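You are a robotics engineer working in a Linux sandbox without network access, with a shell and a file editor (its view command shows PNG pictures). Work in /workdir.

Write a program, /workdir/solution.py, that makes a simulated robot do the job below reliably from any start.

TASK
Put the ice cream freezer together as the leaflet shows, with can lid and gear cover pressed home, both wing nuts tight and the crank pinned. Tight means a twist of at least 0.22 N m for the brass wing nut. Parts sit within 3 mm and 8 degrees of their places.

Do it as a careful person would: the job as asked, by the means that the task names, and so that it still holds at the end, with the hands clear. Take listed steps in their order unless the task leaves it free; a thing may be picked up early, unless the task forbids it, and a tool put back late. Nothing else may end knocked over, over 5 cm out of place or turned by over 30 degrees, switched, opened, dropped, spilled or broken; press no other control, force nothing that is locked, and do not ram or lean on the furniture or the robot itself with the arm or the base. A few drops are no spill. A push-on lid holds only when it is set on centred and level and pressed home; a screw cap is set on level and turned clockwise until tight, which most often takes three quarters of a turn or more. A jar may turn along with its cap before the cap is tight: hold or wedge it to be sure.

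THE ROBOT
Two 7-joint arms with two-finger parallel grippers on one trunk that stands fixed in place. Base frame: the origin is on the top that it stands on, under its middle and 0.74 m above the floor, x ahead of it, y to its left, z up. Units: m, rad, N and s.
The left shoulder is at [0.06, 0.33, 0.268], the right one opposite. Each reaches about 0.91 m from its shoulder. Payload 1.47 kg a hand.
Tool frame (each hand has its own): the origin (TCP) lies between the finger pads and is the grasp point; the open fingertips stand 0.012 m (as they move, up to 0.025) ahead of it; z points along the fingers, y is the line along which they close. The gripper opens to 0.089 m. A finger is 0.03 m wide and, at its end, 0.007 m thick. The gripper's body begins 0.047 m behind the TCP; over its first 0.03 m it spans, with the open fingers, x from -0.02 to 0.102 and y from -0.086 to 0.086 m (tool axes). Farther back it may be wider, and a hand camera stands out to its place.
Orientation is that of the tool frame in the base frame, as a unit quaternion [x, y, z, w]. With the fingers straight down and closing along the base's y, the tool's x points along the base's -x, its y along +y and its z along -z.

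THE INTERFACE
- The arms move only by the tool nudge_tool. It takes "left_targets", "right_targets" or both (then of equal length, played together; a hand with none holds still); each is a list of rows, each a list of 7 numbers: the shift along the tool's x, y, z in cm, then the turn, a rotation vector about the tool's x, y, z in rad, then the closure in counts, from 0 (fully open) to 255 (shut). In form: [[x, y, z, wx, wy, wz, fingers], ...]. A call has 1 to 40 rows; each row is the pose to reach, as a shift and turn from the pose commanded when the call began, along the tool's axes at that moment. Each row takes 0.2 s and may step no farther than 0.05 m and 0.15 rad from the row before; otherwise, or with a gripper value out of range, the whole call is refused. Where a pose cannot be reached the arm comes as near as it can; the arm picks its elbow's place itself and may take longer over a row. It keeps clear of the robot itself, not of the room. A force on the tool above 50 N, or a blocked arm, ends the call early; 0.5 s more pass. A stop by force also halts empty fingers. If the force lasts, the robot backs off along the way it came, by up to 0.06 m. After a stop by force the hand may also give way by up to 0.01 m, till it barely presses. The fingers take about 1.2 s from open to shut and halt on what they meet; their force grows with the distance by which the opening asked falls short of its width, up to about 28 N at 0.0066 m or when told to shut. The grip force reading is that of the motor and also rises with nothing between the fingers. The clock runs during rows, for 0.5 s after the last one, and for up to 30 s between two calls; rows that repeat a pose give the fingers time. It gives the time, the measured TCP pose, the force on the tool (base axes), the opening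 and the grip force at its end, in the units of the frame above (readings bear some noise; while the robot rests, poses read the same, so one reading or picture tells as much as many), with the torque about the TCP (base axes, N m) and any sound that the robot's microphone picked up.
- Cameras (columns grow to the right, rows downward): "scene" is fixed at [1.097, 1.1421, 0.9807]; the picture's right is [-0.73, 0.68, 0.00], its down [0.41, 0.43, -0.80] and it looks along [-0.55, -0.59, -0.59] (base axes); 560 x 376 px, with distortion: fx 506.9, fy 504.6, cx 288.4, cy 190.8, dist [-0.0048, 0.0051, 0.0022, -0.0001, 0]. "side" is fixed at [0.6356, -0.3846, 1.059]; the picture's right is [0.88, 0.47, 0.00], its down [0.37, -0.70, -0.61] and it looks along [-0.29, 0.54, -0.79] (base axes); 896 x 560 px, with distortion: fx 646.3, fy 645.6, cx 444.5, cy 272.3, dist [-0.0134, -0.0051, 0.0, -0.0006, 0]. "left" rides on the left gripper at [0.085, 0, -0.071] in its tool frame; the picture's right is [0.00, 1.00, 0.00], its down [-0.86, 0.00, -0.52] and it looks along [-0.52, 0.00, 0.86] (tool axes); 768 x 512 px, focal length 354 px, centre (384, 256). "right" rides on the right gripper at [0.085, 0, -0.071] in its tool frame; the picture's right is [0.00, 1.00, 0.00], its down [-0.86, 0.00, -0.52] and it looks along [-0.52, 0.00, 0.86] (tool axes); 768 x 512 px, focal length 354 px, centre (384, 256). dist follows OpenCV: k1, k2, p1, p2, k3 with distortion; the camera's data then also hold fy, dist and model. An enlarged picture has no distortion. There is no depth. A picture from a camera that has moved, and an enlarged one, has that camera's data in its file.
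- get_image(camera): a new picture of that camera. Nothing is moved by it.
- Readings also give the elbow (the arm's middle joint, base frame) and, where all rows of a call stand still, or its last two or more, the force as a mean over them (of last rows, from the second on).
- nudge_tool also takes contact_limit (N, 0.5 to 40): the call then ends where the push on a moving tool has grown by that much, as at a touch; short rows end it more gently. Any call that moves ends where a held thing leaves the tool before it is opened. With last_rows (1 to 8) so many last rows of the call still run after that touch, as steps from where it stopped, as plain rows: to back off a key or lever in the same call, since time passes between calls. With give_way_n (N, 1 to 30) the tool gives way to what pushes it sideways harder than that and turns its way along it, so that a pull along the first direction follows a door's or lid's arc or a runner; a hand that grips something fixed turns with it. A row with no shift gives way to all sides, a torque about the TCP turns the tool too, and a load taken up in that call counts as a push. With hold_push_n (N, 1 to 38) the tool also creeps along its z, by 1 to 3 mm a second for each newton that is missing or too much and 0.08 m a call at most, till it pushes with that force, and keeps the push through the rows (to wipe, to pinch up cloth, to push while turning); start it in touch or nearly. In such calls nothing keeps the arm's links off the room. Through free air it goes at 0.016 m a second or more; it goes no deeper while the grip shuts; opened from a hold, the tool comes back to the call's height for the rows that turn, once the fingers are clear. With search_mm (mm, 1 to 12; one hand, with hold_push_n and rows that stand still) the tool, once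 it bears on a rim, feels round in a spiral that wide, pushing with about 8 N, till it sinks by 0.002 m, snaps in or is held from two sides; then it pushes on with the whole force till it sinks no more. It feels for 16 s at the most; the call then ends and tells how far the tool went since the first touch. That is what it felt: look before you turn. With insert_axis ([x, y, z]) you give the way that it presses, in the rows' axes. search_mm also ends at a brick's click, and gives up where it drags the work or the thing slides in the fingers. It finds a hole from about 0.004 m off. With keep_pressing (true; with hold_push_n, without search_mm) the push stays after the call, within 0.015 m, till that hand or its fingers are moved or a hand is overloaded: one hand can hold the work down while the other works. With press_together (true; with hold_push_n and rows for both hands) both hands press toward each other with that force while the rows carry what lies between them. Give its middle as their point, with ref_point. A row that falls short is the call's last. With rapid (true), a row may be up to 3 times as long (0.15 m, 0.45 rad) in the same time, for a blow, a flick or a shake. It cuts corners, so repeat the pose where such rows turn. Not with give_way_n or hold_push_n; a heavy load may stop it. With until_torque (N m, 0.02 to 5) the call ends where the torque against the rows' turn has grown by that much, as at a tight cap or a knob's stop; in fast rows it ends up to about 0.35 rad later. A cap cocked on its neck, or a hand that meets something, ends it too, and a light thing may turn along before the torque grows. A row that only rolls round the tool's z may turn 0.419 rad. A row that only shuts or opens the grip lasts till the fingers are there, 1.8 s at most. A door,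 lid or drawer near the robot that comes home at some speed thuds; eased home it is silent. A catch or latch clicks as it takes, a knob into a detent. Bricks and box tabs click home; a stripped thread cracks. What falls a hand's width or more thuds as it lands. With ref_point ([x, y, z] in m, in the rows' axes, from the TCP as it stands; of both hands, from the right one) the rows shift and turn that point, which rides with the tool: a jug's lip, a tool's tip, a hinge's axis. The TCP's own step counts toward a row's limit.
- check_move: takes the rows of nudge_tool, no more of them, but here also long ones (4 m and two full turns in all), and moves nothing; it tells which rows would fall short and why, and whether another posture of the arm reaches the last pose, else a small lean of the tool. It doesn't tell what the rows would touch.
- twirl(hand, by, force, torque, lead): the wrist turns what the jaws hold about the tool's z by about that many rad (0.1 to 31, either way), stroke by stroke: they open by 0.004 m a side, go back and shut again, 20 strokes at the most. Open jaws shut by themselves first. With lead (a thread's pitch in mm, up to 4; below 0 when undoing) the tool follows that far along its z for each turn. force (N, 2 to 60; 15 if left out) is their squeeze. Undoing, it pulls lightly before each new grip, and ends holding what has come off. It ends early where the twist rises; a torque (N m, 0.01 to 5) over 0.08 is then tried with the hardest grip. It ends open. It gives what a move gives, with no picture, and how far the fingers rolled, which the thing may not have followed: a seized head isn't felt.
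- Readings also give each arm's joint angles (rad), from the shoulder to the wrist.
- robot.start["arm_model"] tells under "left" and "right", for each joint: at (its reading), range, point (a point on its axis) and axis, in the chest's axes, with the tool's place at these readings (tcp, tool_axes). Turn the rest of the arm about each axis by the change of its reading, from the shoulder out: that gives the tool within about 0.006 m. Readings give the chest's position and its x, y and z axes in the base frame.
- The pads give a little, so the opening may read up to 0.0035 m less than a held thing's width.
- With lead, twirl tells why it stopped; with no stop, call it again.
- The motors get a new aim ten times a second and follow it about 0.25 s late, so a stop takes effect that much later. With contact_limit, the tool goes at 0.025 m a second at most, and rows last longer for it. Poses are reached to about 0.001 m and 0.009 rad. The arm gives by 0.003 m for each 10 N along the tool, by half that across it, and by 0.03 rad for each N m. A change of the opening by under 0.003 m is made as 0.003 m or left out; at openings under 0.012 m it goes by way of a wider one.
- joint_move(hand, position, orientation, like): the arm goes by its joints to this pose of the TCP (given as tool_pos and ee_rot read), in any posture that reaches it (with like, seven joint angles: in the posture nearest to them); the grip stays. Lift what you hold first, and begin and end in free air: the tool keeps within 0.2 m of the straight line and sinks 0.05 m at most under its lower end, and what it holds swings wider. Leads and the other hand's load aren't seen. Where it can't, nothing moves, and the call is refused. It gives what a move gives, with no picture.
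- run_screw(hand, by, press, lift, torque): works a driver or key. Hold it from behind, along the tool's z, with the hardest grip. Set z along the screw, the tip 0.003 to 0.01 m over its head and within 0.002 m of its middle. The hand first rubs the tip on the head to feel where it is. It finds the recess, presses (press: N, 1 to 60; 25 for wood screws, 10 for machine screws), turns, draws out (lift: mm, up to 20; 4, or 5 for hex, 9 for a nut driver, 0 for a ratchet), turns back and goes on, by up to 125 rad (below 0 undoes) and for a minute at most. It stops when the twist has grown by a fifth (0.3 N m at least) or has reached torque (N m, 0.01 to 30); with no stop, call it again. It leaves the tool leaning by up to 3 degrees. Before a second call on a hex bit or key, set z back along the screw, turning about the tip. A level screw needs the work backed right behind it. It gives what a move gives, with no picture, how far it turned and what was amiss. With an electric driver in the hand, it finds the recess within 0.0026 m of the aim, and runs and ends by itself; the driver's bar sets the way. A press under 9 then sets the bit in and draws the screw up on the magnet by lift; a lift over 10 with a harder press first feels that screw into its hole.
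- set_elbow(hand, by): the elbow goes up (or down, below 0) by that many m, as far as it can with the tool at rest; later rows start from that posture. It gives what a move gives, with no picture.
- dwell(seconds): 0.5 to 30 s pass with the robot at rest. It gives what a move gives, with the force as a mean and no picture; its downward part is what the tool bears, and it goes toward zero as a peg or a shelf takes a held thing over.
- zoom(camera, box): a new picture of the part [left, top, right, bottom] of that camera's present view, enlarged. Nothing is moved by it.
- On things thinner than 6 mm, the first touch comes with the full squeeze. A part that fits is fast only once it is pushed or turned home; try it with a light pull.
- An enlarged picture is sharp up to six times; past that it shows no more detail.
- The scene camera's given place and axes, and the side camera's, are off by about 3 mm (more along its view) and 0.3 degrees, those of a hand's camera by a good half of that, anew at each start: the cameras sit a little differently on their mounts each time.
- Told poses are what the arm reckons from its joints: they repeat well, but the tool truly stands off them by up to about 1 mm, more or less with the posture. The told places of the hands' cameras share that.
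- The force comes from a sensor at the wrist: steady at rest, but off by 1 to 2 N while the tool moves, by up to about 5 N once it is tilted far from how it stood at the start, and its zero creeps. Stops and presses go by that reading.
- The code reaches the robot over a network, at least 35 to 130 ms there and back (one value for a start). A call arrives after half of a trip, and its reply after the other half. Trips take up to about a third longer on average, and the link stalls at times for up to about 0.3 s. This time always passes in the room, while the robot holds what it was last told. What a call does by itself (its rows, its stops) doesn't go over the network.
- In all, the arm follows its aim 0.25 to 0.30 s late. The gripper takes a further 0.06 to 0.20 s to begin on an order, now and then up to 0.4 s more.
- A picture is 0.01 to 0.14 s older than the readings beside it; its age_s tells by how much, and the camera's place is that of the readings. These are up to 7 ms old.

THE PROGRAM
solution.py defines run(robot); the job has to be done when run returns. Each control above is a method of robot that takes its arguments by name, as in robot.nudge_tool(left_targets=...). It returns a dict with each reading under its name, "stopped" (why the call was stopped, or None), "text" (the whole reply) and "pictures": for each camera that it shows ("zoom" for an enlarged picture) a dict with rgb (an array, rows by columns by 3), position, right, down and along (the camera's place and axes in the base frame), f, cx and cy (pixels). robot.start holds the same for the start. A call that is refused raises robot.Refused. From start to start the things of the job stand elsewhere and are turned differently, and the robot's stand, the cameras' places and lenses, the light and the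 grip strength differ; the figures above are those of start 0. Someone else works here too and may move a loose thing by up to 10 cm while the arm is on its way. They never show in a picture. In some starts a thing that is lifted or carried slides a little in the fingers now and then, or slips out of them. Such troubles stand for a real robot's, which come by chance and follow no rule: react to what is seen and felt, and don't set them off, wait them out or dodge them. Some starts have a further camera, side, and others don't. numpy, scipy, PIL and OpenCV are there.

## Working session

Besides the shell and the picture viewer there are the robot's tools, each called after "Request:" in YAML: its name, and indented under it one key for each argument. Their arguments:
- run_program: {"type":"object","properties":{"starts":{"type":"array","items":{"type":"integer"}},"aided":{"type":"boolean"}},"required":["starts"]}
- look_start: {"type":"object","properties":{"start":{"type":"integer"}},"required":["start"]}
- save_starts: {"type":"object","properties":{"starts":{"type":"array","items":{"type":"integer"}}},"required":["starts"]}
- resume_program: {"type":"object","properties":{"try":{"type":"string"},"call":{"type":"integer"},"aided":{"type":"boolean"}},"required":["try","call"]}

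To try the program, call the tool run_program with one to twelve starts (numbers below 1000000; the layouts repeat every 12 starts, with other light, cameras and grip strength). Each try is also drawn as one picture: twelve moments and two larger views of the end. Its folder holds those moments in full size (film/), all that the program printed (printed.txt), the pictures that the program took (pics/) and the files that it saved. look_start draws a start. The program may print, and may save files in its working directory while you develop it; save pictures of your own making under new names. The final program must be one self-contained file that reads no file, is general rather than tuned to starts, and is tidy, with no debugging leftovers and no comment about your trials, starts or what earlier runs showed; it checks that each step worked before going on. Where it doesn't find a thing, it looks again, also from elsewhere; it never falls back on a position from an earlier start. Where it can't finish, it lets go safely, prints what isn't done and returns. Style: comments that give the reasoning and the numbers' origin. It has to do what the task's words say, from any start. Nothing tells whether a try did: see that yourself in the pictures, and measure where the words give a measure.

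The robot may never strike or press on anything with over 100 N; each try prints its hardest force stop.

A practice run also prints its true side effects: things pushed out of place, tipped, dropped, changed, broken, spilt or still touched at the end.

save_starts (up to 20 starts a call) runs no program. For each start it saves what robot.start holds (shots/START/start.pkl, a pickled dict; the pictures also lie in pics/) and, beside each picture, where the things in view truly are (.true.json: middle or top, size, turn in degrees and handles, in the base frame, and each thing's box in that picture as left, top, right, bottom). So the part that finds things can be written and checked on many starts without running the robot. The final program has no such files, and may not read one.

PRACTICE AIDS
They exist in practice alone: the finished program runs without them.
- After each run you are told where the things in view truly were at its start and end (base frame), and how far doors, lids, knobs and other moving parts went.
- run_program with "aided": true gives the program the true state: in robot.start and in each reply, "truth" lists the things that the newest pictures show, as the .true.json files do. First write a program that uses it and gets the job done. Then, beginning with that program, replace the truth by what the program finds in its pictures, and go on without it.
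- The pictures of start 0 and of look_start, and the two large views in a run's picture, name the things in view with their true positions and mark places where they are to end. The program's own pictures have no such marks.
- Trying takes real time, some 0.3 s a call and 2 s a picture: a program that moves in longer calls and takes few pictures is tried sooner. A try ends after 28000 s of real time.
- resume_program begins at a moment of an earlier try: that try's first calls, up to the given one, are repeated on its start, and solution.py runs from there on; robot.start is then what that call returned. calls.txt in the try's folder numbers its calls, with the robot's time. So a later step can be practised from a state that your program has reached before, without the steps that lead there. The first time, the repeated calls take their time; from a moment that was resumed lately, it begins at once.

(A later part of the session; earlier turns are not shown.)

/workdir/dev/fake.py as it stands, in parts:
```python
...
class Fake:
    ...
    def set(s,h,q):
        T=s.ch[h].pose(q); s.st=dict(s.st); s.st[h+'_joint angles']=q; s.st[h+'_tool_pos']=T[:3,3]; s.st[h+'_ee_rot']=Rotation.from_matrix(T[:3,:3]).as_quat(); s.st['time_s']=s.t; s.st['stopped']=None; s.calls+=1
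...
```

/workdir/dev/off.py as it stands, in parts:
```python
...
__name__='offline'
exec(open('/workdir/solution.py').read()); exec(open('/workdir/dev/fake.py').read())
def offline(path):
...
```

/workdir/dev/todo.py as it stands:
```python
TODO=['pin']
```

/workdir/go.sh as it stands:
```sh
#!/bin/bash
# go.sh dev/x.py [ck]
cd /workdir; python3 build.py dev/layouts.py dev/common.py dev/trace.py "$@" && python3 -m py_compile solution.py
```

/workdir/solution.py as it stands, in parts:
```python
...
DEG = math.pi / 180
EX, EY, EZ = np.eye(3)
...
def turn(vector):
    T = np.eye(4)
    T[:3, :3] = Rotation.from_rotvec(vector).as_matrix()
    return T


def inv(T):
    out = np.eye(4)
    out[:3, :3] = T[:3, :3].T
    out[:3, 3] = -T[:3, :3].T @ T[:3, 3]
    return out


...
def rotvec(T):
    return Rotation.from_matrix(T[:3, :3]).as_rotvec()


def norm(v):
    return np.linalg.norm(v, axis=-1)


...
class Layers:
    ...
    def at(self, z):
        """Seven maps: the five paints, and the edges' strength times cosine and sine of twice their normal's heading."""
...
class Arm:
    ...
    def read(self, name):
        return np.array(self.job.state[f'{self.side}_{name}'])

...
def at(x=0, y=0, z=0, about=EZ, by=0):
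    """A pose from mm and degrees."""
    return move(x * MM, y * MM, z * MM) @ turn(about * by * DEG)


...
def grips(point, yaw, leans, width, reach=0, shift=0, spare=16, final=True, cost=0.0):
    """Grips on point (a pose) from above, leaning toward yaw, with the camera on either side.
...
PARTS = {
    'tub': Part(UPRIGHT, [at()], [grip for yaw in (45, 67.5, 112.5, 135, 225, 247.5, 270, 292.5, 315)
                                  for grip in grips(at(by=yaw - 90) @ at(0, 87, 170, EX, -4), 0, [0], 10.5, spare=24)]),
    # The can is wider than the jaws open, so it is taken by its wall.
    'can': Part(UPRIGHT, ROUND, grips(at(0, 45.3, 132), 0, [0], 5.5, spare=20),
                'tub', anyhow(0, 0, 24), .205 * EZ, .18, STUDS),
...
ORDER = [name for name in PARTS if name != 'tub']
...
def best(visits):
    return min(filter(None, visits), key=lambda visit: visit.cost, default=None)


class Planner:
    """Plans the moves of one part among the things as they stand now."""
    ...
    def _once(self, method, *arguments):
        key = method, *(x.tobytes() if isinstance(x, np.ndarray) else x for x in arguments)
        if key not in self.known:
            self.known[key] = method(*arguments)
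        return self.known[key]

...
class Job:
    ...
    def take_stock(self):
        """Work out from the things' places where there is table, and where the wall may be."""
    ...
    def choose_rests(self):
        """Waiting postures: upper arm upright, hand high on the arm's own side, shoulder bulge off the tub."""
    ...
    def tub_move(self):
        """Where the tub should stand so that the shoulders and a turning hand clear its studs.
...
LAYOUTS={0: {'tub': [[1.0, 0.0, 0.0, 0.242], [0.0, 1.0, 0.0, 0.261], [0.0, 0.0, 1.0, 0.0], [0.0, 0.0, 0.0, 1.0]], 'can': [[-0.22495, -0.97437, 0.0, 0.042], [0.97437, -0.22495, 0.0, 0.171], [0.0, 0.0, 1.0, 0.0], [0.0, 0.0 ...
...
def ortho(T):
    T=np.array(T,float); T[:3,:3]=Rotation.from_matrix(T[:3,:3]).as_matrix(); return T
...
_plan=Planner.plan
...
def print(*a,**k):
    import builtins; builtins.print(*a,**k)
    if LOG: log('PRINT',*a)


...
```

View /tmp/m.jpg

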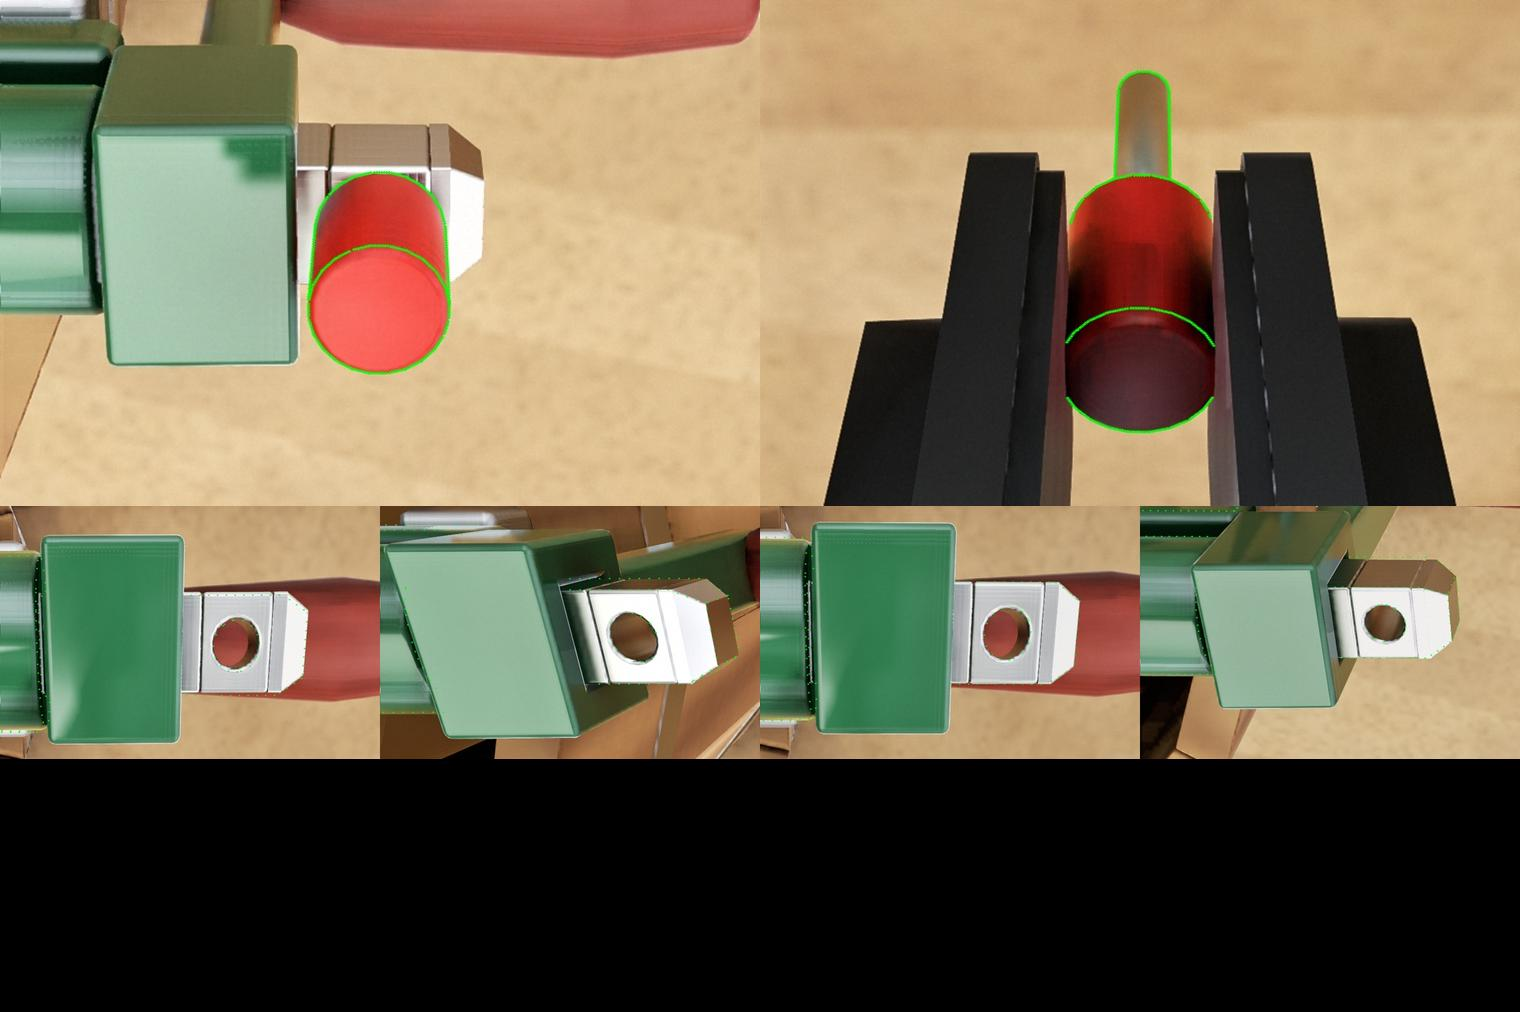

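```bash
cd /workdir; cat > dev/feas.py <<'E'
import sys,os
os.chdir('/tmp'); __name__='offline'
exec(open('/workdir/solution.py').read()); exec(open('/workdir/dev/fake.py').read())
def setup(n):
    job=Job(Fake(n)); job.places={k:ortho(T) for k,T in LAYOUTS[n%12].items()}; job.take_stock()
    T=job.places['crank']; job.places['crank']=T@turn(EY*-2.5*DEG)@at(by=3) if T[2,0]<0 else T
    old=job.places['tub']; job.places['tub']=job.tub_move(); job.moved=(norm(job.places['tub'][:3,3]-old[:3,3])*1e3,rotvec(job.places['tub']@inv(old))[2]/DEG)
    job.choose_rests(); job.take_stock()
    for a in job.arms: job.robot.set(a.side,a.rest)
    job.state=job.robot.st
    return job
def seat_it(job,name): job.places[name]=job.places[PARTS[name].base]@PARTS[name].seats[0]
if sys.argv[0].endswith('feas.py'):
  for n in map(int,sys.argv[1:]):
    job=setup(n); out='%d: tub %.0f %.0f '%(n,*job.moved)
    for name in ORDER:
        t=time.time(); P=Planner(job,name)
        sb=best([(P._once(P.seat,a,g)) for a in job.arms for g in P.part.grips if g.final])
        if sb is None: out+=f'| {name} NO SEAT '
        else:
            try:
                c,take,stop=_plan(P); out+=f'| {name} {take.arm.side[0]}{P.part.grips.index(take.grip)} d{P.depth} {c:.0f} ({take.cost:.0f}/{sb.arm.side[0]}{sb.cost:.0f}) '
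            except Trouble: out+=f'| {name} NO TAKE '
        seat_it(job,name)
    print(out,flush=True)
E
./go.sh; ls shots | tr '\n' ' '; (time python3 dev/feas.py 0 1 2 3 4 5) > /tmp/f1 2>&1 & python3 dev/feas.py 6 7 8 9 10 11 > /tmp/f2 2>&1; wait; cat /tmp/f1 /tmp/f2
```

```text
0 1 10 1001 102 11 12 13 14 15 16 17 18 19 2 20 21 22 23 24 3 30 33 4 45 5 5000 57 6 7 8 9 0: tub 42 12 | can l1 d1 4 (3/l1) | dasher l5 d1 3 (1/l1) | lid l0 d1 3 (1/l2) | frame l0 d1 6 (4/l2) | nut 1 l3 d2 12 (3/l5) | nut 2 l5 d3 14 (1/l3) | gear l0 d1 4 (1/l3) | cover l0 d1 3 (1/l1) | crank l13 d2 10 (1/l2) | pin l0 d1 8 (2/l6) 
1: tub 42 24 | can l1 d1 2 (1/l1) | dasher l4 d1 3 (2/l1) | lid NO TAKE | frame l0 d1 6 (4/l1) | nut 1 NO TAKE | nut 2 l6 d3 16 (2/l3) | gear l0 d1 4 (1/l2) | cover l0 d1 3 (1/l1) | crank NO TAKE | pin l0 d1 5 (1/l3) 
2: tub 42 0 | can r1 d1 2 (1/l1) | dasher r5 d1 3 (1/l1) | lid l0 d1 3 (2/r1) | frame l0 d1 5 (4/l1) | nut 1 r5 d3 14 (1/r4) | nut 2 l3 d2 10 (2/l3) | gear l0 d1 3 (1/r2) | cover l0 d1 2 (1/r1) | crank l13 d2 12 (3/l2) | pin l0 d1 5 (1/l3) 
3: tub 42 0 | can r1 d1 2 (1/l1) | dasher l7 d1 3 (1/l1) | lid l0 d1 2 (1/r1) | frame l0 d1 5 (4/l1) | nut 1 r6 d3 11 (1/r3) | nut 2 l5 d3 21 (5/l3) | gear l0 d1 5 (3/r2) | cover l0 d1 2 (1/r1) | crank l11 d2 12 (1/l2) | pin l0 d1 6 (3/l3) 
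4: tub 42 12 | can r1 d1 2 (1/l1) | dasher r5 d1 3 (1/r1) | lid l0 d1 2 (1/l1) | frame l6 d2 10 (6/l2) | nut 1 l3 d3 15 (5/l4) | nut 2 l5 d3 16 (2/l3) | gear l0 d1 6 (4/l2) | cover l0 d1 2 (1/l1) | crank l13 d2 11 (1/l2) | pin l0 d1 5 (1/l4) 
5: tub 42 12 | can l0 d1 2 (1/l1) | dasher l7 d1 3 (1/r1) | lid l0 d1 3 (1/l1) | frame l1 d1 6 (4/l2) | nut 1 l5 d3 16 (1/l4) | nut 2 l6 d3 15 (1/l3) | gear l0 d1 4 (2/l2) | cover l0 d1 3 (1/l1) | crank l13 d2 11 (1/l2) | pin l0 d1 6 (2/l4) 

real	3m24.605s
user	3m20.070s
sys	0m3.051s
6: tub 0 0 | can r1 d1 2 (1/l0) | dasher NO TAKE | lid l0 d1 3 (3/l1) | frame l0 d1 2 (1/r1) | nut 1 NO TAKE | nut 2 r5 d3 11 (1/r2) | gear l0 d1 3 (1/l2) | cover l0 d1 1 (1/l1) | crank l11 d2 9 (1/l2) | pin l0 d1 4 (1/r3) 
7: tub 42 12 | can l0 d1 2 (1/l1) | dasher l7 d1 3 (1/l1) | lid l0 d1 3 (1/l1) | frame l1 d1 6 (4/l2) | nut 1 l3 d2 13 (2/l4) | nut 2 l3 d2 13 (2/l3) | gear l0 d1 4 (1/l3) | cover l0 d1 2 (1/l1) | crank l13 d2 12 (2/l3) | pin l0 d1 8 (1/l7) 
8: tub 30 12 | can l1 d1 2 (1/l1) | dasher r5 d1 3 (1/l1) | lid l0 d1 5 (3/l2) | frame l0 d2 11 (8/l3) | nut 1 NO SEAT | nut 2 l3 d2 10 (2/l3) | gear l0 d1 4 (1/l3) | cover l0 d1 3 (1/l1) | crank l13 d2 11 (1/l2) | pin NO TAKE 
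9: tub 0 0 | can r1 d1 2 (1/l0) | dasher NO TAKE | lid r0 d1 3 (2/l1) | frame l0 d1 1 (1/l1) | nut 1 l5 d3 13 (1/r4) | nut 2 r6 d3 10 (1/l3) | gear NO TAKE | cover l0 d1 1 (1/l1) | crank NO TAKE | pin l0 d1 3 (1/l2) 
10: tub 42 0 | can r1 d1 2 (1/r1) | dasher l7 d1 3 (1/r1) | lid l0 d1 4 (3/r1) | frame l0 d1 5 (4/r1) | nut 1 l3 d3 15 (6/r4) | nut 2 l3 d2 10 (2/l3) | gear l0 d1 4 (1/r2) | cover l0 d1 9 (8/r1) | crank l13 d2 11 (1/l2) | pin l0 d1 4 (1/l3) 
11: tub 42 12 | can l1 d1 2 (1/l1) | dasher l4 d1 3 (2/l1) | lid l0 d1 2 (1/l1) | frame l0 d1 6 (4/l2) | nut 1 NO TAKE | nut 2 l5 d3 15 (2/l3) | gear l0 d1 5 (2/l2) | cover l0 d1 2 (1/l1) | crank l13 d2 11 (1/l2) | pin l0 d1 6 (1/l4) 
```

```bash
cd /workdir; ls; wc -l src/*.py dev/*.py; cat go.sh res.sh build.py last.sh sum.sh
```

```text
__pycache__
build.py
dev
go.sh
last.sh
pics
res.sh
runs
shots
solution.py
src
start0
sum.sh
   198 src/a_geom.py
    52 src/b_shapes.py
   200 src/c_vision.py
   155 src/c_wsearch.py
   284 src/d_arm.py
   187 src/e_hand.py
   122 src/f_parts.py
   113 src/g_plan.py
   193 src/h_job.py
   155 src/i_work.py
   124 src/j_fit.py
    70 dev/ba.py
    31 dev/common.py
     8 dev/det.py
     7 dev/f1.py
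    19 dev/f2.py
    24 dev/fake.py
    25 dev/feas.py
    37 dev/kin.py
     1 dev/layouts.py
    14 dev/map.py
     9 dev/mont.py
    10 dev/off.py
    29 dev/ov.py
    34 dev/photo.py
    67 dev/shapes0.py
     1 dev/todo.py
    87 dev/trace.py
    23 dev/viz.py
    77 dev/x0.py
    11 dev/x1.py
    23 dev/x2.py
    21 dev/x3.py
     4 dev/x4.py
     9 dev/x5.py
  2424 total
#!/bin/bash
# go.sh dev/x.py [ck]
cd /workdir; python3 build.py dev/layouts.py dev/common.py dev/trace.py "$@" && python3 -m py_compile solution.py
#!/bin/bash
# res.sh ck 'list of names' [extra dev file]
cd /workdir; echo "TODO=$2" > dev/todo.py; ./go.sh dev/todo.py ${3:-dev/x4.py} $1
import sys,glob,pickle,base64,zlib
# build.py -> the final program;  build.py dev/x.py ... [ck.pkl] -> with development code (and a checkpoint) appended
parts=sorted(glob.glob('/workdir/src/*.py'))
s=''.join(open(p).read() for p in parts)
for p in sys.argv[1:]:
    if p.endswith('.pkl'):
        ck=pickle.load(open(p,'rb'))
        for pic in ck['start']['pictures'].values(): pic['rgb']=pic['rgb'] if isinstance(pic['rgb'],tuple) else pic['rgb'].shape
        s+='\nBLOB=%r\n'%base64.b64encode(zlib.compress(pickle.dumps(ck))).decode(); print('resume at call',ck['calls'])
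    else: s+='\n\n'+open(p).read()
open('/workdir/solution.py','w').write(s)
#!/bin/bash
d=$(ls -d /workdir/runs/* | tail -1); echo $d; grep -v "${2:- travel }" $d/log.txt | sed 's/ the force on the tool changed by as much as was asked.*/ contact/' | cut -c1-${1:-260}; tail $d/printed.txt
#!/bin/bash
for d in /workdir/runs/$1*; do echo "=== $d"; grep -E "${2:-RESULT|SHORT|PLAN|PRINT|JOINTS|REFUSED|heard|left the tool}" $d/log.txt | sed -E 's/F \[.*\] w=/w=/' | cut -c1-${3:-170}; tail -n 1 $d/log.txt | cut -c1-120; done
```

```bash
cd /workdir; cat src/a_geom.py src/b_shapes.py
```

```text
import copy
import functools
import math
from collections import namedtuple
from dataclasses import dataclass

import cv2
import numpy as np
from scipy.spatial import Delaunay, cKDTree
from scipy.spatial.transform import Rotation

MM = 1e-3
DEG = math.pi / 180
EX, EY, EZ = np.eye(3)


class Trouble(Exception):
    """A step did not come out as it should."""


class Lost(Trouble):
    """A thing is not where it was thought to be."""

    def __init__(self, name):
        super().__init__(f'the {name} is not where it was')
        self.name = name


# ---------------------------------------------------------------------------
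# Poses: 4 x 4 matrices, in m and rad
# ---------------------------------------------------------------------------

def move(x=0.0, y=0.0, z=0.0):
    T = np.eye(4)
    T[:3, 3] = x, y, z
    return T


def turn(vector):
    T = np.eye(4)
    T[:3, :3] = Rotation.from_rotvec(vector).as_matrix()
    return T


def inv(T):
    out = np.eye(4)
    out[:3, :3] = T[:3, :3].T
    out[:3, 3] = -T[:3, :3].T @ T[:3, 3]
    return out


def apply(T, points):
    return np.asarray(points) @ T[:3, :3].T + T[:3, 3]


def rotvec(T):
    return Rotation.from_matrix(T[:3, :3]).as_rotvec()


def norm(v):
    return np.linalg.norm(v, axis=-1)


def unit(v):
    return v / (norm(v)[..., None] + 1e-12)


def heading(v):
    return math.atan2(v[1], v[0])


def wrap(angle, period=2 * math.pi):
    return (angle + period / 2) % period - period / 2


def between(A, B, share):
    """The pose that share of the straight way from A to B."""
    T = A @ turn(rotvec(inv(A) @ B) * share)
    T[:3, 3] = A[:3, 3] + share * (B[:3, 3] - A[:3, 3])
    return T


def line(poses, step, spin):
    """Poses on the straight ways through poses, at most step (m) and spin (rad) apart, without the first."""
    out = []
    for A, B in zip(poses, poses[1:]):
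        count = int(max(norm(B[:3, 3] - A[:3, 3]) / step, norm(rotvec(inv(A) @ B)) / spin)) + 1
        out += [between(A, B, (k + 1) / count) for k in range(count)]
    return out


def displaced(T, step, pivot):
    """T shifted by step[:3] and turned by step[3:] about the point pivot."""
    return move(*(pivot + step[:3])) @ turn(step[3:]) @ move(*-pivot) @ T


# ---------------------------------------------------------------------------
# Shapes: triangle meshes, built from outlines in mm
# ---------------------------------------------------------------------------

def skin(rings):
    """Triangles that join each closed ring of corners to the next."""
    a, d = rings[:-1], rings[1:]
    b, c = np.roll(a, -1, 1), np.roll(d, -1, 1)
    faces = np.concatenate([np.stack([a, b, c], 2), np.stack([a, c, d], 2)]).reshape(-1, 3, 3)
    area = np.cross(faces[:, 1] - faces[:, 0], faces[:, 2] - faces[:, 0])
    outward = np.einsum('ij,ij', area, faces[:, 0]) > 0
    return faces[norm(area) > 1e-9][:, ::1 if outward else -1] * MM


def lathe(profile, sides=40):
    """A closed (radius, z) outline swept round z."""
    r, z = np.array(list(profile) + [profile[0]], float).T
    a = (np.arange(sides) + .5) * 2 * math.pi / sides
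    return skin(np.stack([np.outer(r, np.cos(a)), np.outer(r, np.sin(a)), np.outer(z, a * 0 + 1)], 2))


def rod(radius, z0, z1, sides=24):
    return lathe([(0, z0), (radius, z0), (radius, z1), (0, z1)], sides)


def prism(outline, z0, z1):
    """A convex (x, y) outline drawn out along z."""
    rim = np.array(outline, float)
    hub = rim * 0 + rim.mean(0)
    return skin(np.array([np.c_[xy, np.full(len(xy), z)] for xy, z in ((hub, z0), (rim, z0), (rim, z1), (hub, z1))]))


def box(x0, x1, y0, y1, z0, z1):
    return prism([(x0, y0), (x1, y0), (x1, y1), (x0, y1)], z0, z1)


def put(faces, x=0, y=0, z=0, about=EZ, by=0):
    """The faces turned by so many degrees, then shifted by so many mm."""
    return apply(move(x * MM, y * MM, z * MM) @ turn(about * by * DEG), faces)


def scatter(faces, spacing):
    """Points all over the faces, about spacing apart, and the face of each."""
    points, owners = [], []
    for k, face in enumerate(faces):
        # Rows fan out from the corner opposite the shortest side.
        first = np.argmin(norm(np.roll(face, -1, 0) - np.roll(face, -2, 0)))
        a, b, c = np.roll(face, -first, 0)
        u = np.linspace(0, 1, int(max(norm(b - a), norm(c - a)) / spacing * 1.5) + 2)[:, None, None]
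        v = np.linspace(0, 1, int(norm(c - b) / spacing * 1.5) + 2)[None, :, None]
        points.append((a + u * (b - a + v * (c - b))).reshape(-1, 3))
        owners.append(np.full(len(points[-1]), k))
    points, owners = np.concatenate(points), np.concatenate(owners)
    keep = np.unique(np.floor(points / spacing + .37).astype(int), axis=0, return_index=True)[1]
    return points[keep], owners[keep]


class Shape:
    """A rigid thing made of (colour, faces) pieces, with the edges a camera may see."""

    def __init__(self, *pieces, spacing=3 * MM):
        self.faces = np.concatenate([faces for _, faces in pieces])
        self.colours = np.concatenate([[colour] * len(faces) for colour, faces in pieces])
        self.normals = unit(np.cross(self.faces[:, 1] - self.faces[:, 0], self.faces[:, 2] - self.faces[:, 0]))
        corners = self.faces.reshape(-1, 3)
        self.middle = (corners.min(0) + corners.max(0)) / 2
        self.radius = norm(corners - self.middle).max()
        self.spacing, self._cloud = spacing, None
        edges, first = [], 0
        for _, faces in pieces:
            sides = {}
            for k, face in enumerate(np.round(faces * 1e7).astype(int).tolist(), first):
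                for i in range(3):
                    sides.setdefault(tuple(sorted((tuple(face[i]), tuple(face[i - 1])))), []).append((k, i))
            edges += [(*pair[0], pair[1][0]) for pair in sides.values() if len(pair) == 2]
            first += len(faces)
        k, i, other = np.array(edges).T
        bend = np.einsum('ij,ij->i', self.normals[k], self.normals[other])
        k, i, other, bend = (x[bend < .9999] for x in (k, i, other, bend))
        self.ends = np.stack([self.faces[k, i], self.faces[k, i - 1]], 1)
        self.sides = np.stack([self.normals[k], self.normals[other]], 1)
        self.sharp = bend < math.cos(32 * DEG)

    def cloud(self):
        """Points on the surface and the face of each."""
        if self._cloud is None:
            self._cloud = scatter(self.faces, self.spacing)
        return self._cloud


def hidden(points, eye, faces):
    """Which points lie behind a face, seen from eye (all in one frame)."""
    a, b, c = (faces[:, i] - eye for i in range(3))
    volume = np.einsum('ij,ij->i', a, np.cross(b, c))
    front = volume < -1e-15
    rays = (points - eye).astype(np.float32)
    # Each ray as a mix of the three rays to a face's corners: all shares are
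    # positive where it passes through the face, and their sum tells the depth.
    shares = [rays @ (np.cross(p[front], q[front]) / volume[front, None]).T.astype(np.float32)
              for p, q in ((b, c), (c, a), (a, b))]
    inside = (shares[0] > -1e-5) & (shares[1] > -1e-5) & (shares[2] > -1e-5)
    return (inside & (sum(shares) > 1 + .4 * MM / norm(rays)[:, None])).any(1)


# ---------------------------------------------------------------------------
# The parts. All sizes are in mm and were measured in close-up pictures.
# ---------------------------------------------------------------------------

def ring(inner, outer, z0, z1, sides=40):
    return lathe([(inner, z0), (outer, z0), (outer, z1), (inner, z1)], sides)


def along_y(faces, z=0):
    return put(faces, z=z, about=EX, by=-90)


def around(count, *pieces):
    """The pieces repeated evenly round z."""
    return [(colour, put(faces, by=360 * k / count)) for k in range(count) for colour, faces in pieces]


ROOT2 = math.sqrt(2)                # a lathe with four sides makes a square from its half diagonal
WING = put(prism([(8, 2.3), (17.9, 7.2), (23.9, 17.1), (21, 24), (14.2, 23), (8, 10.5)], -1.9, 1.9), about=EX, by=90)

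# Upright parts have their origin in the middle of their foot. Tub and frame have x along
# the studs and y toward the crank; the crank has its origin in the middle of its hub.
PAD = box(-13.8, 13.8, 80.2, 95.6, 190, 200)
SHAPES = {
    'tub': Shape(('wood', lathe([(0, 0), (82.2, 0), (95, 190), (84.3, 190), (73.6, 13), (0, 13)], 16)), ('steel', PAD),
                 *around(2, ('steel', box(86.1, 117.8, -13.7, 13.7, 191, 200)),
                         ('steel', put(lathe([(0, 200), (3.85, 200), (3.85, 217.3), (3.05, 219.4), (0, 219.4)], 20), 106))),
                 spacing=4 * MM),
    'can': Shape(('steel', lathe([(0, 0), (48.1, 0), (48.1, 155), (44.7, 155), (44.7, 3), (0, 3)], 48)), spacing=4 * MM),
    'dasher': Shape(('steel', lathe([(0, 0), (2.8, 0), (4.3, 2.4), (4.3, 203.6), (2.8, 206), (0, 206)], 16)),
                    *around(4, ('wood', box(33.4, 43, -1.7, 1.7, 15.3, 131.4)),
                            *(('steel', box(3, 34, -1.2, 1.2, z - 5.3, z + 5.3)) for z in (24.6, 72.8, 121.1)))),
    'lid': Shape(('steel', lathe([(5, 0), (52.2, 0), (52.2, 12), (14, 12), (14, 28), (5, 28)], 48))),
    'frame': Shape(('green', lathe([(5, 0), (30.1, 0), (30.1, 32), (27, 32), (27, 9.7), (5, 9.7)])),
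                   ('green', along_y(rod(10.9, 28, 100), 20.3)), ('green', box(-12, 12, 27.5, 100, 0, 9.7)),
                   ('steel', along_y(lathe([(0, 100), (6 * ROOT2, 100), (6 * ROOT2, 132.4), (4 * ROOT2, 136.2), (0, 136.2)], 4), 20.3)),
                   ('dark', put(rod(3.15, 14.25, 26.35, 16), y=126.6)),
                   *around(2, ('green', box(27.5, 119, -12.9, 12.9, 0, 9.7)), ('dark', put(rod(4.6, -.05, 9.75, 20), 106)))),
    'nut': Shape(('brass', ring(4.9, 9.05, 0, 11.1, 24)), *around(2, ('brass', WING)), spacing=2 * MM),
    'gear': Shape(('brass', lathe([(4.8, 0), (22.6, 0), (22.6, 6), (10, 6), (10, 26), (4.8, 26)], 32))),
    'cover': Shape(('green', lathe([(0, 0), (26, 0), (26, 6), (30.1, 6), (30.1, 13.8), (8.3, 17.6), (8.3, 33.2),
                                    (6.6, 35), (0, 35)]))),
    'crank': Shape(('green', along_y(ring(6.3 * ROOT2, 11.75 * ROOT2, -8.85, 8.85, 4))),
                   ('green', box(-6.3, 6.3, -.85, 5.75, -87.9, -11.4)),
                   ('red', along_y(lathe([(0, 6), (6.8, 6), (9.85, 14.6), (11.7, 51), (9.7, 68.2), (0, 68.2)], 24), -80.2))),
    'pin': Shape(('steel', rod(2.5, 0, 22.7, 16)), ('red', rod(6.1, 22.7, 39.7)), spacing=2 * MM),
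    'block': Shape(('wood', box(-22, 22, -22, 22, 0, 28))),
    'leaflet': Shape(('steel', put(prism([(0, 0), (-140, 265), (-193, 0)], -210, 210), about=EX, by=90)), spacing=8 * MM),
}
SHAPES['nut 1'] = SHAPES['nut 2'] = SHAPES['nut']
```

```bash
cd /workdir; cat src/c_vision.py src/c_wsearch.py
```

```text
# ---------------------------------------------------------------------------
# Vision: the edges of a shape are laid onto the edges in a picture
# ---------------------------------------------------------------------------

class View:
    """A picture with its camera's pose (x right, y down, z along)."""

    def __init__(self, picture, pose=None):
        if pose is None:
            pose = move(*picture['position'])
            axes = np.array([picture['right'], picture['down'], picture['along']]).T
            pose[:3, :3] = Rotation.from_matrix(axes).as_matrix()
        self.place(pose)
        self.f = picture['f']
        self.centre = np.array([picture['cx'], picture['cy']]) - .5
        self.rgb = np.asarray(picture['rgb'])[..., :3]
        self.size = np.array(self.rgb.shape[1::-1])
        self.blockers = []                  # shapes with their poses that may hide things
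        self.robot = np.zeros((0, 4))       # the robot as balls
        self._known = {}

    @property
    def paints(self):
        if 'paints' not in self._known:
            self._known['paints'] = paints(self.rgb)
        return self._known['paints']

    def among(self, things):
        """The same view, with more shapes that may be in the way."""
        view = copy.copy(self)
        view.blockers = self.blockers + things
        return view

    def place(self, pose):
        self.pose, self.eye = pose, pose[:3, 3]

    def depth(self, points):
        return (points - self.eye) @ self.pose[:3, 2]

    def project(self, points):
        p = (points - self.eye) @ self.pose[:3, :3]
        return self.centre + self.f * p[..., :2] / np.maximum(p[..., 2:], 1e-3)

    def ray(self, pixels):
        p = (np.asarray(pixels, float) - self.centre) / self.f
        return np.concatenate([p, np.ones_like(p[..., :1])], -1) @ self.pose[:3, :3].T

    def inside(self, pixels, rim=2):
        return ((pixels >= rim) & (pixels <= self.size - 1 - rim)).all(-1)

    def sees(self, points, others=()):
        """Which points are in the picture and not behind a blocker or one of others."""
        seen = self.inside(self.project(points)) & (self.depth(points) > .02)
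        rays = unit(points - self.eye)
        middles, radii = self.robot[:, :3] - self.eye, self.robot[:, 3]
        along = rays @ middles.T
        seen &= ~((along ** 2 > norm(middles) ** 2 - radii ** 2) & (along > radii + .02)
                  & (along < norm(points - self.eye)[:, None] - radii)).any(1)
        for shape, T in [*others, *self.blockers]:
            k = seen & (norm(np.cross(rays, apply(T, shape.middle) - self.eye)) < shape.radius)
            if k.any():
                back = inv(T)
                seen[k] = ~hidden(apply(back, points[k]), apply(back, self.eye), shape.faces)
        return seen

    def slopes(self, blur):
        """The colour slopes along u and v after a blur of so many pixels, scaled to the height of a step."""
        blur = round(1.4 ** round(math.log(max(blur, 1), 1.4)), 2)
        if blur not in self._known:
            # The root evens out the contrast of dark and bright paint.
            soft = cv2.GaussianBlur(np.sqrt(self.rgb.astype(np.float32) + 8) * 16, (0, 0), blur)
            gain = math.hypot(blur, .8) * 2.5 / 8
            self._known[blur] = [cv2.Sobel(soft, -1, *order, scale=gain) for order in ((1, 0), (0, 1))]
        return self._known[blur]

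    def contrast(self, pixels, normals, blur):
        """The colour step across normals at pixels, less half of that along them."""
        u, v = (np.ascontiguousarray(pixels[..., i], np.float32) for i in (0, 1))
        du, dv = (cv2.remap(s, u, v, cv2.INTER_LINEAR) for s in self.slopes(blur))
        nu, nv = normals[..., :1].astype(np.float32), normals[..., 1:].astype(np.float32)
        return np.maximum(norm(du * nu + dv * nv) - .5 * norm(du * nv - dv * nu), 0)


def outline(shape, T, view, count):
    """About count points on the shape's visible edges and the edges' directions, in its own frame."""
    eye = apply(inv(T), view.eye)
    facing = np.einsum('ijk,ik->ij', shape.sides, eye - shape.ends[:, 0]) > 0
    ends = shape.ends[(facing[:, 0] != facing[:, 1]) | (facing.any(1) & shape.sharp)]
    ends = ends[(view.depth(apply(T, ends)) > .02).all(1)]
    if not len(ends):
        return np.zeros((0, 3)), np.zeros((0, 3))
    pixels = view.project(apply(T, ends))
    run = np.r_[0, np.cumsum(norm(pixels[:, 1] - pixels[:, 0]) + 1e-6)]
    at = np.arange(1, run[-1], max(2.5, run[-1] / (8 * count)))
    k = np.searchsorted(run, at) - 1
    along = ends[k, 1] - ends[k, 0]
    points = ends[k, 0] + along * ((at - run[k]) / (run[k + 1] - run[k]))[:, None]
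    k = np.flatnonzero(view.inside(view.project(apply(T, points))))
    k = k[::max(1, len(k) // (2 * count))]
    k = k[view.sees(apply(T, points[k]), [(shape, T)])]
    return points[k], unit(along[k])


class Edges:
    """A shape's edge points as one view shows them at the pose T."""

    def __init__(self, view, T, points, along, pivot):
        self.view = view
        self.points = apply(T, points)
        self.pixels = view.project(self.points)
        tangent = unit(view.project(apply(T, points + along * 1e-4)) - self.pixels)
        self.normals = tangent[:, ::-1] * (1, -1)
        self.scale = view.f / view.depth(self.points)
        # Pixels across the edge for each m of shift and each rad of turn about pivot.
        lean = -np.einsum('ij,ij->i', self.normals, self.pixels - view.centre) / view.f
        way = np.c_[self.normals, lean] @ view.pose[:3, :3].T * self.scale[:, None]
        self.jacobian = np.c_[way, np.cross(self.points - pivot, way)]

    def score(self, steps, pivot, blur):
        """For each trial step, the sum over the points of how clear an edge lies under them (0 to 1)."""
        k = slice(None, None, max(1, len(self.points) // 150))
        turns = Rotation.from_rotvec(steps[:, 3:]).as_matrix()
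        points = (self.points[k] - pivot) @ turns.transpose(0, 2, 1) + (pivot + steps[:, None, :3])
        step = self.view.contrast(self.view.project(points), self.normals[k], blur)
        return (step / (step + 25)).mean(1) * len(self.points)

    def nearest(self, reach, blur):
        """For each point, the offset in pixels of the best edge within reach, and its contrast."""
        offsets = np.linspace(-1, 1, 25) * reach
        step = self.view.contrast(self.pixels[:, None] + offsets[:, None] * self.normals[:, None],
                                  self.normals[:, None], blur)
        left, mid, right = step[:, :-2], step[:, 1:-1], step[:, 2:]
        merit = ((mid > left) & (mid >= right)) * mid / (mid + 25) * (1 - .7 * (offsets[1:-1] / reach) ** 2)
        i, k = np.arange(len(step)), merit.argmax(1)
        left, mid, right = left[i, k], mid[i, k], right[i, k]
        fine = np.clip(.5 * (right - left) / np.maximum(2 * mid - left - right, 1e-6), -.5, .5)
        return offsets[k + 1] + fine * reach / 12, mid * (merit[i, k] > 0)


def fit(shape, guess, views, spread, axes=np.eye(3), pivot=None, count=250):
    """Refine a shape's pose; returns it and, for each view, the share of its edge points that lie on edges.

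    spread tells how far off the guess may be: three shifts along axes and three turns
    about them at pivot (a point of the shape). Trial poses are drawn in ever narrower
    clouds to get near, then robust least squares settle on the nearest edges.
    """
    rng = np.random.default_rng(0)
    pivot = apply(guess, shape.middle if pivot is None else pivot)
    basis = np.kron(np.eye(2), axes) * np.asarray(spread)
    state = np.zeros(6)

    def pose():
        return displaced(guess, basis @ state, pivot)

    def trace():
        found = [(view, outline(shape, pose(), view, count)) for view in views]
        return [(view, points) for view, points in found if len(points[0]) > 8]

    def edges(lines):
        return [Edges(view, pose(), *points, pivot + (basis @ state)[:3]) for view, points in lines]

    lines = trace()
    if not lines:
        return guess, np.zeros(len(views))
    cloud = np.eye(6)
    for _ in range(7):
        now = edges(lines)
        widths = [np.median(norm(e.jacobian @ basis @ cloud)) for e in now]
        if max(widths) < 1.5:
            break
        trials = rng.normal(size=(900, 6)) @ cloud.T * rng.choice([.5, 1, 1.5], (900, 1))
        trials[0] = 0
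        score = sum(e.score(trials @ basis.T, pivot + (basis @ state)[:3], min(width / 4, 8))
                    for e, width in zip(now, widths)) / sum(len(e.points) for e in now)
        best = trials[np.argsort(.001 * norm(state + trials) ** 2 - score)[:30]]
        state = state + best[:8].mean(0)
        cloud = np.linalg.cholesky(.7 * np.cov(best.T) + .12 * cloud @ cloud.T + 1e-12 * np.eye(6))
    for reach in (8, 6, 4, 3, 2.5, 2.5):
        if reach in (8, 3):
            lines = trace()
            if not lines:
                return guess, np.zeros(len(views))
        now = edges(lines)
        # Reach is meant for an enlarged picture, at some 10 pixels a mm.
        reaches = [reach * np.clip(np.median(e.scale) * MM / 10, .45, 1) for e in now]
        found = [e.nearest(r, max(1, r / 4)) for e, r in zip(now, reaches)]
        offset, contrast = (np.concatenate(x) for x in zip(*found))
        width = np.concatenate([np.full(len(e.points), r / 3) for e, r in zip(now, reaches)])
        A = np.concatenate([e.jacobian for e in now]) @ basis
        step = np.zeros(6)
        for _ in range(5):
            # Neighbouring points err together, so ten of them count as one.
            weight = contrast / (contrast + 25) / (1 + ((offset - A @ step) / width) ** 2) ** 2 / width ** 2 / 10
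            step = np.linalg.solve((A.T * weight) @ A + np.eye(6), (A.T * weight) @ offset - state)
        state = state + step
    hits = (contrast > 10) & (np.abs(offset - A @ step) < 2.2 * width)
    shares = dict(zip((e.view for e in now), map(np.mean, np.split(hits, np.cumsum([len(e.points) for e in now])[:-1]))))
    return pose(), np.array([shares.get(view, 0) for view in views])


# ---------------------------------------------------------------------------
# Search: all views are laid onto level layers, and a thing's top view is slid over them
# ---------------------------------------------------------------------------

PAINTS = ['green', 'red', 'brass', 'steel', 'wood']


def paints(rgb):
    """How much each pixel looks like each of the paints, from 0 to 1.

    The ratios green/red and blue/green are taken relative to those of the table's wood,
    which removes brightness and colour cast. The bounds were read off close-ups of the parts.
    """
    logs = np.log(cv2.GaussianBlur(rgb.astype(np.float32), (0, 0), .7) + 8)
    a, b = logs[..., 1] - logs[..., 0], logs[..., 2] - logs[..., 1]
    wood = (np.abs(a + .27) < .16) & (np.abs(b + .42) < .2) & (logs[..., 1] > 4.1)
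    a, b = (x - (np.median(x[wood]) if wood.mean() > .08 else usual) for x, usual in ((a, -.27), (b, -.41)))

    def ramp(x, low, high):
        return np.clip((x - low) / (high - low), 0, 1)

    green = ramp(a - .6 * np.maximum(b, 0), .15, .3)
    found = [green, ramp(np.minimum(b, 0) - a, .15, .35),
             ramp(1.5 * np.minimum(a, 0) - np.maximum(a - .2, 0) - b, .12, .3),
             ramp(np.minimum(b, 2.5 * a), .12, .28) * (1 - green)]
    return np.stack(found + [1 - np.max(found, 0)], -1).astype(np.float32)


def uncovered(view):
    """The picture's pixels that show neither the robot nor a blocker."""
    mask = np.ones(view.rgb.shape[:2], np.uint8)
    for shape, T in view.blockers:
        faces = apply(T, shape.faces)
        for face in view.project(faces[(view.depth(faces) > .005).all(1)]):
            cv2.fillConvexPoly(mask, np.clip(face, -9999, 9999).astype(np.int32), 0)
    for ball in view.robot[view.depth(view.robot[:, :3]) > view.robot[:, 3] + .02]:
        cv2.circle(mask, view.project(ball[:3]).astype(int).tolist(), int(view.f * ball[3] / view.depth(ball[:3])), 0, -1)
    return cv2.erode(mask, np.ones((3, 3), np.uint8)).astype(np.float32)


class Layers:
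    """The paints and edges that the views show, on average, in each cell of a level layer."""

    def __init__(self, views, low, high, cell):
        self.grid = np.mgrid[low[0]:high[0]:cell, low[1]:high[1]:cell, 0:1][..., 0].transpose(1, 2, 0).astype(np.float32)
        self.sources, self.known = [], {}
        for view in views:
            blur = max(.3 * cell * view.f / view.eye[2] * view.pose[2, 2] ** 2, .3)
            tone = np.sqrt(view.rgb.astype(np.float32) + 8) * 16
            self.sources.append((view, uncovered(view), *(cv2.GaussianBlur(x, (0, 0), blur) for x in (tone, view.paints))))

    def at(self, z):
        """Seven maps: the five paints, and the edges' strength times cosine and sine of twice their normal's heading."""
        if z not in self.known:
            total, weights = np.zeros((*self.grid.shape[:2], 7), np.float32), .2
            points = self.grid + np.float32(z * EZ)
            for view, mask, tone, paint in self.sources:
                pixels = view.project(points).astype(np.float32)
                weight = cv2.remap(mask, pixels, None, cv2.INTER_NEAREST) * (view.depth(points) > .05)
                if weight.any():
                    flat = cv2.remap(tone, pixels, None, cv2.INTER_LINEAR)
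                    dx, dy = (cv2.Sobel(flat, -1, *order, scale=1 / 4) for order in ((0, 1), (1, 0)))
                    xx, xy, yy = (np.einsum('ijk,ijk->ij', p, q) for p, q in ((dx, dx), (dx, dy), (dy, dy)))
                    edges = np.stack([xx - yy, 2 * xy], -1) / (xx + yy + 20 ** 2)[..., None]
                    weight = cv2.erode(weight.astype(np.float32), np.ones((3, 3), np.uint8))[..., None]
                    total += weight * np.concatenate([cv2.remap(paint, pixels, None, cv2.INTER_LINEAR), edges], -1)
                    weights = weights + weight
            self.known[z] = np.ascontiguousarray(cv2.GaussianBlur(total / weights, (0, 0), .6).transpose(2, 0, 1))
        return self.known[z]


def top_view(shape, rest, cell):
    """What marks a resting shape from above: points on its paints, on the table round it and on its edges."""
    lens = dict(rgb=np.zeros((1, 1, 3)), f=4000, cx=1000, cy=1000)
    view = View(lens, move(*apply(rest, shape.middle) + 2 * EZ) @ turn(EX * math.pi))
    view.size = np.array([2000, 2000])

    def plain(points, count):
        """Some of the points that can be seen from most sides."""
        seen = sum(~hidden(points, apply(inv(rest), view.eye + side), shape.faces) for side in (0, EX, EY, -EX, -EY))
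        k = np.flatnonzero(seen >= 4)
        return np.random.default_rng(0).permutation(k)[:count]

    points, faces = shape.cloud()
    up = np.flatnonzero((shape.normals[faces] @ rest[2, :3] > .4) & np.isin(shape.colours[faces], PAINTS))
    up = up[::len(up) // 1500 + 1]
    marks = []
    for paint in sorted(set(shape.colours[faces[up]])):
        some = points[up[shape.colours[faces[up]] == paint]]
        marks.append((PAINTS.index(paint), apply(rest, some[plain(some, 30)])))
    marks = [(paint, some) for paint, some in marks if len(some) > 3]
    edge, along = outline(shape, rest, view, 200)
    k = plain(edge, 70)
    edge, along = apply(rest, edge[k]), along[k] @ rest[:3, :3].T
    rim = edge + np.cross(unit(along * (1, 1, 0)), EZ) * (.004 + 1.5 * cell) * np.array([1, -1])[:, None, None]
    rim = rim.reshape(-1, 3)
    rim = rim[cKDTree(apply(rest, points)[:, :2]).query(rim[:, :2])[0] > .003 + cell][:40]
    return marks, rim, edge, np.arctan2(along[:, 1], along[:, 0]) + math.pi / 2


def search(shape, rests, twins, views, low, high):
    """The likeliest poses of a shape between the corners low and high, as (score, pose), best first."""
    cell = float(np.clip(shape.radius / 22, .0028, .012))
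    pad = int(shape.radius / cell) + 5
    layers = Layers(views, np.subtract(low[:2], pad * cell), np.add(high[:2], pad * cell), cell)
    rows, columns = np.array(layers.grid.shape[:2]) - 2 * pad
    peaks = []
    for rest in rests:
        rest = move(*-apply(rest, shape.middle) * (1, 1, 0)) @ rest
        marks, rim, edge, normals = top_view(shape, rest, cell)
        own = [paint for paint, _ in marks if PAINTS[paint] != 'wood']
        period = 2 * math.pi / (len(twins) if abs(rest[2, 2]) > .99 else 1)
        steps = 1 if period < 1 else int(period * min(shape.radius / cell, 20) / 1.7) + 1
        for yaw in np.linspace(0, period, steps, endpoint=False):
            terms = [(paint, some, 1 / len(marks)) for paint, some in marks]
            terms += [(paint, rim, -.7 / len(own)) for paint in own]
            terms += [(5, edge, 2 * np.cos(2 * (normals + yaw))), (6, edge, 2 * np.sin(2 * (normals + yaw)))]
            score = np.zeros((rows, columns), np.float32)
            for feature, points, weight in terms:
                cells = np.round(apply(turn(EZ * yaw), points) / (cell, cell, 2.5 * cell)).astype(int) + (pad, pad, 0)
                for (i, j, k), w in zip(cells, np.broadcast_to(weight, len(points)) / max(len(points), 1)):
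                    score += np.float32(w) * layers.at(k * 2.5 * cell)[feature, i:i + rows, j:j + columns]
            for _ in range(3):
                i, j = np.unravel_index(score.argmax(), score.shape)
                peaks.append((float(score[i, j]), move(*layers.grid[i + pad, j + pad]) @ turn(EZ * yaw) @ rest))
                cv2.circle(score, (int(j), int(i)), pad // 2, -9, -1)
    probe, chosen = shape.cloud()[0][::20], []
    for score, T in sorted(peaks, key=lambda peak: -peak[0]):
        if len(chosen) < 5 and all(norm(apply(T, probe) - apply(U, probe)).mean() > .35 * shape.radius for _, U in chosen):
            chosen.append((score, T))
    return chosen


def painted(shape, T, views):
    """How much of the shape's upper side shows its paint, averaged over its paints other than wood."""
    points, faces = shape.cloud()
    shares = []
    for k, paint in enumerate(PAINTS[:-1]):
        up = np.flatnonzero((shape.colours[faces] == paint) & (shape.normals[faces] @ T[2, :3] > .4))
        some = apply(T, points[up[::len(up) // 150 + 1]])
        values = [view.paints[(*np.round(view.project(some[view.sees(some, [(shape, T)])])).astype(int).T[::-1], k)]
                  for view in views]
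        if sum(map(len, values)) > 3:
            shares.append(np.concatenate(values).mean())
    return float(np.mean(shares)) if shares else 0.0


def clearest(shape, T, views, count):
    """The views that show most of the shape's edges, by their length in pixels."""
    def length(view):
        return len(outline(shape, T, view, 400)[0])
    lengths = {view: length(view) for view in views if view.inside(view.project(apply(T, shape.middle)), -150)}
    return [view for view in sorted(lengths, key=lengths.get, reverse=True)[:count] if lengths[view] > 12]
```

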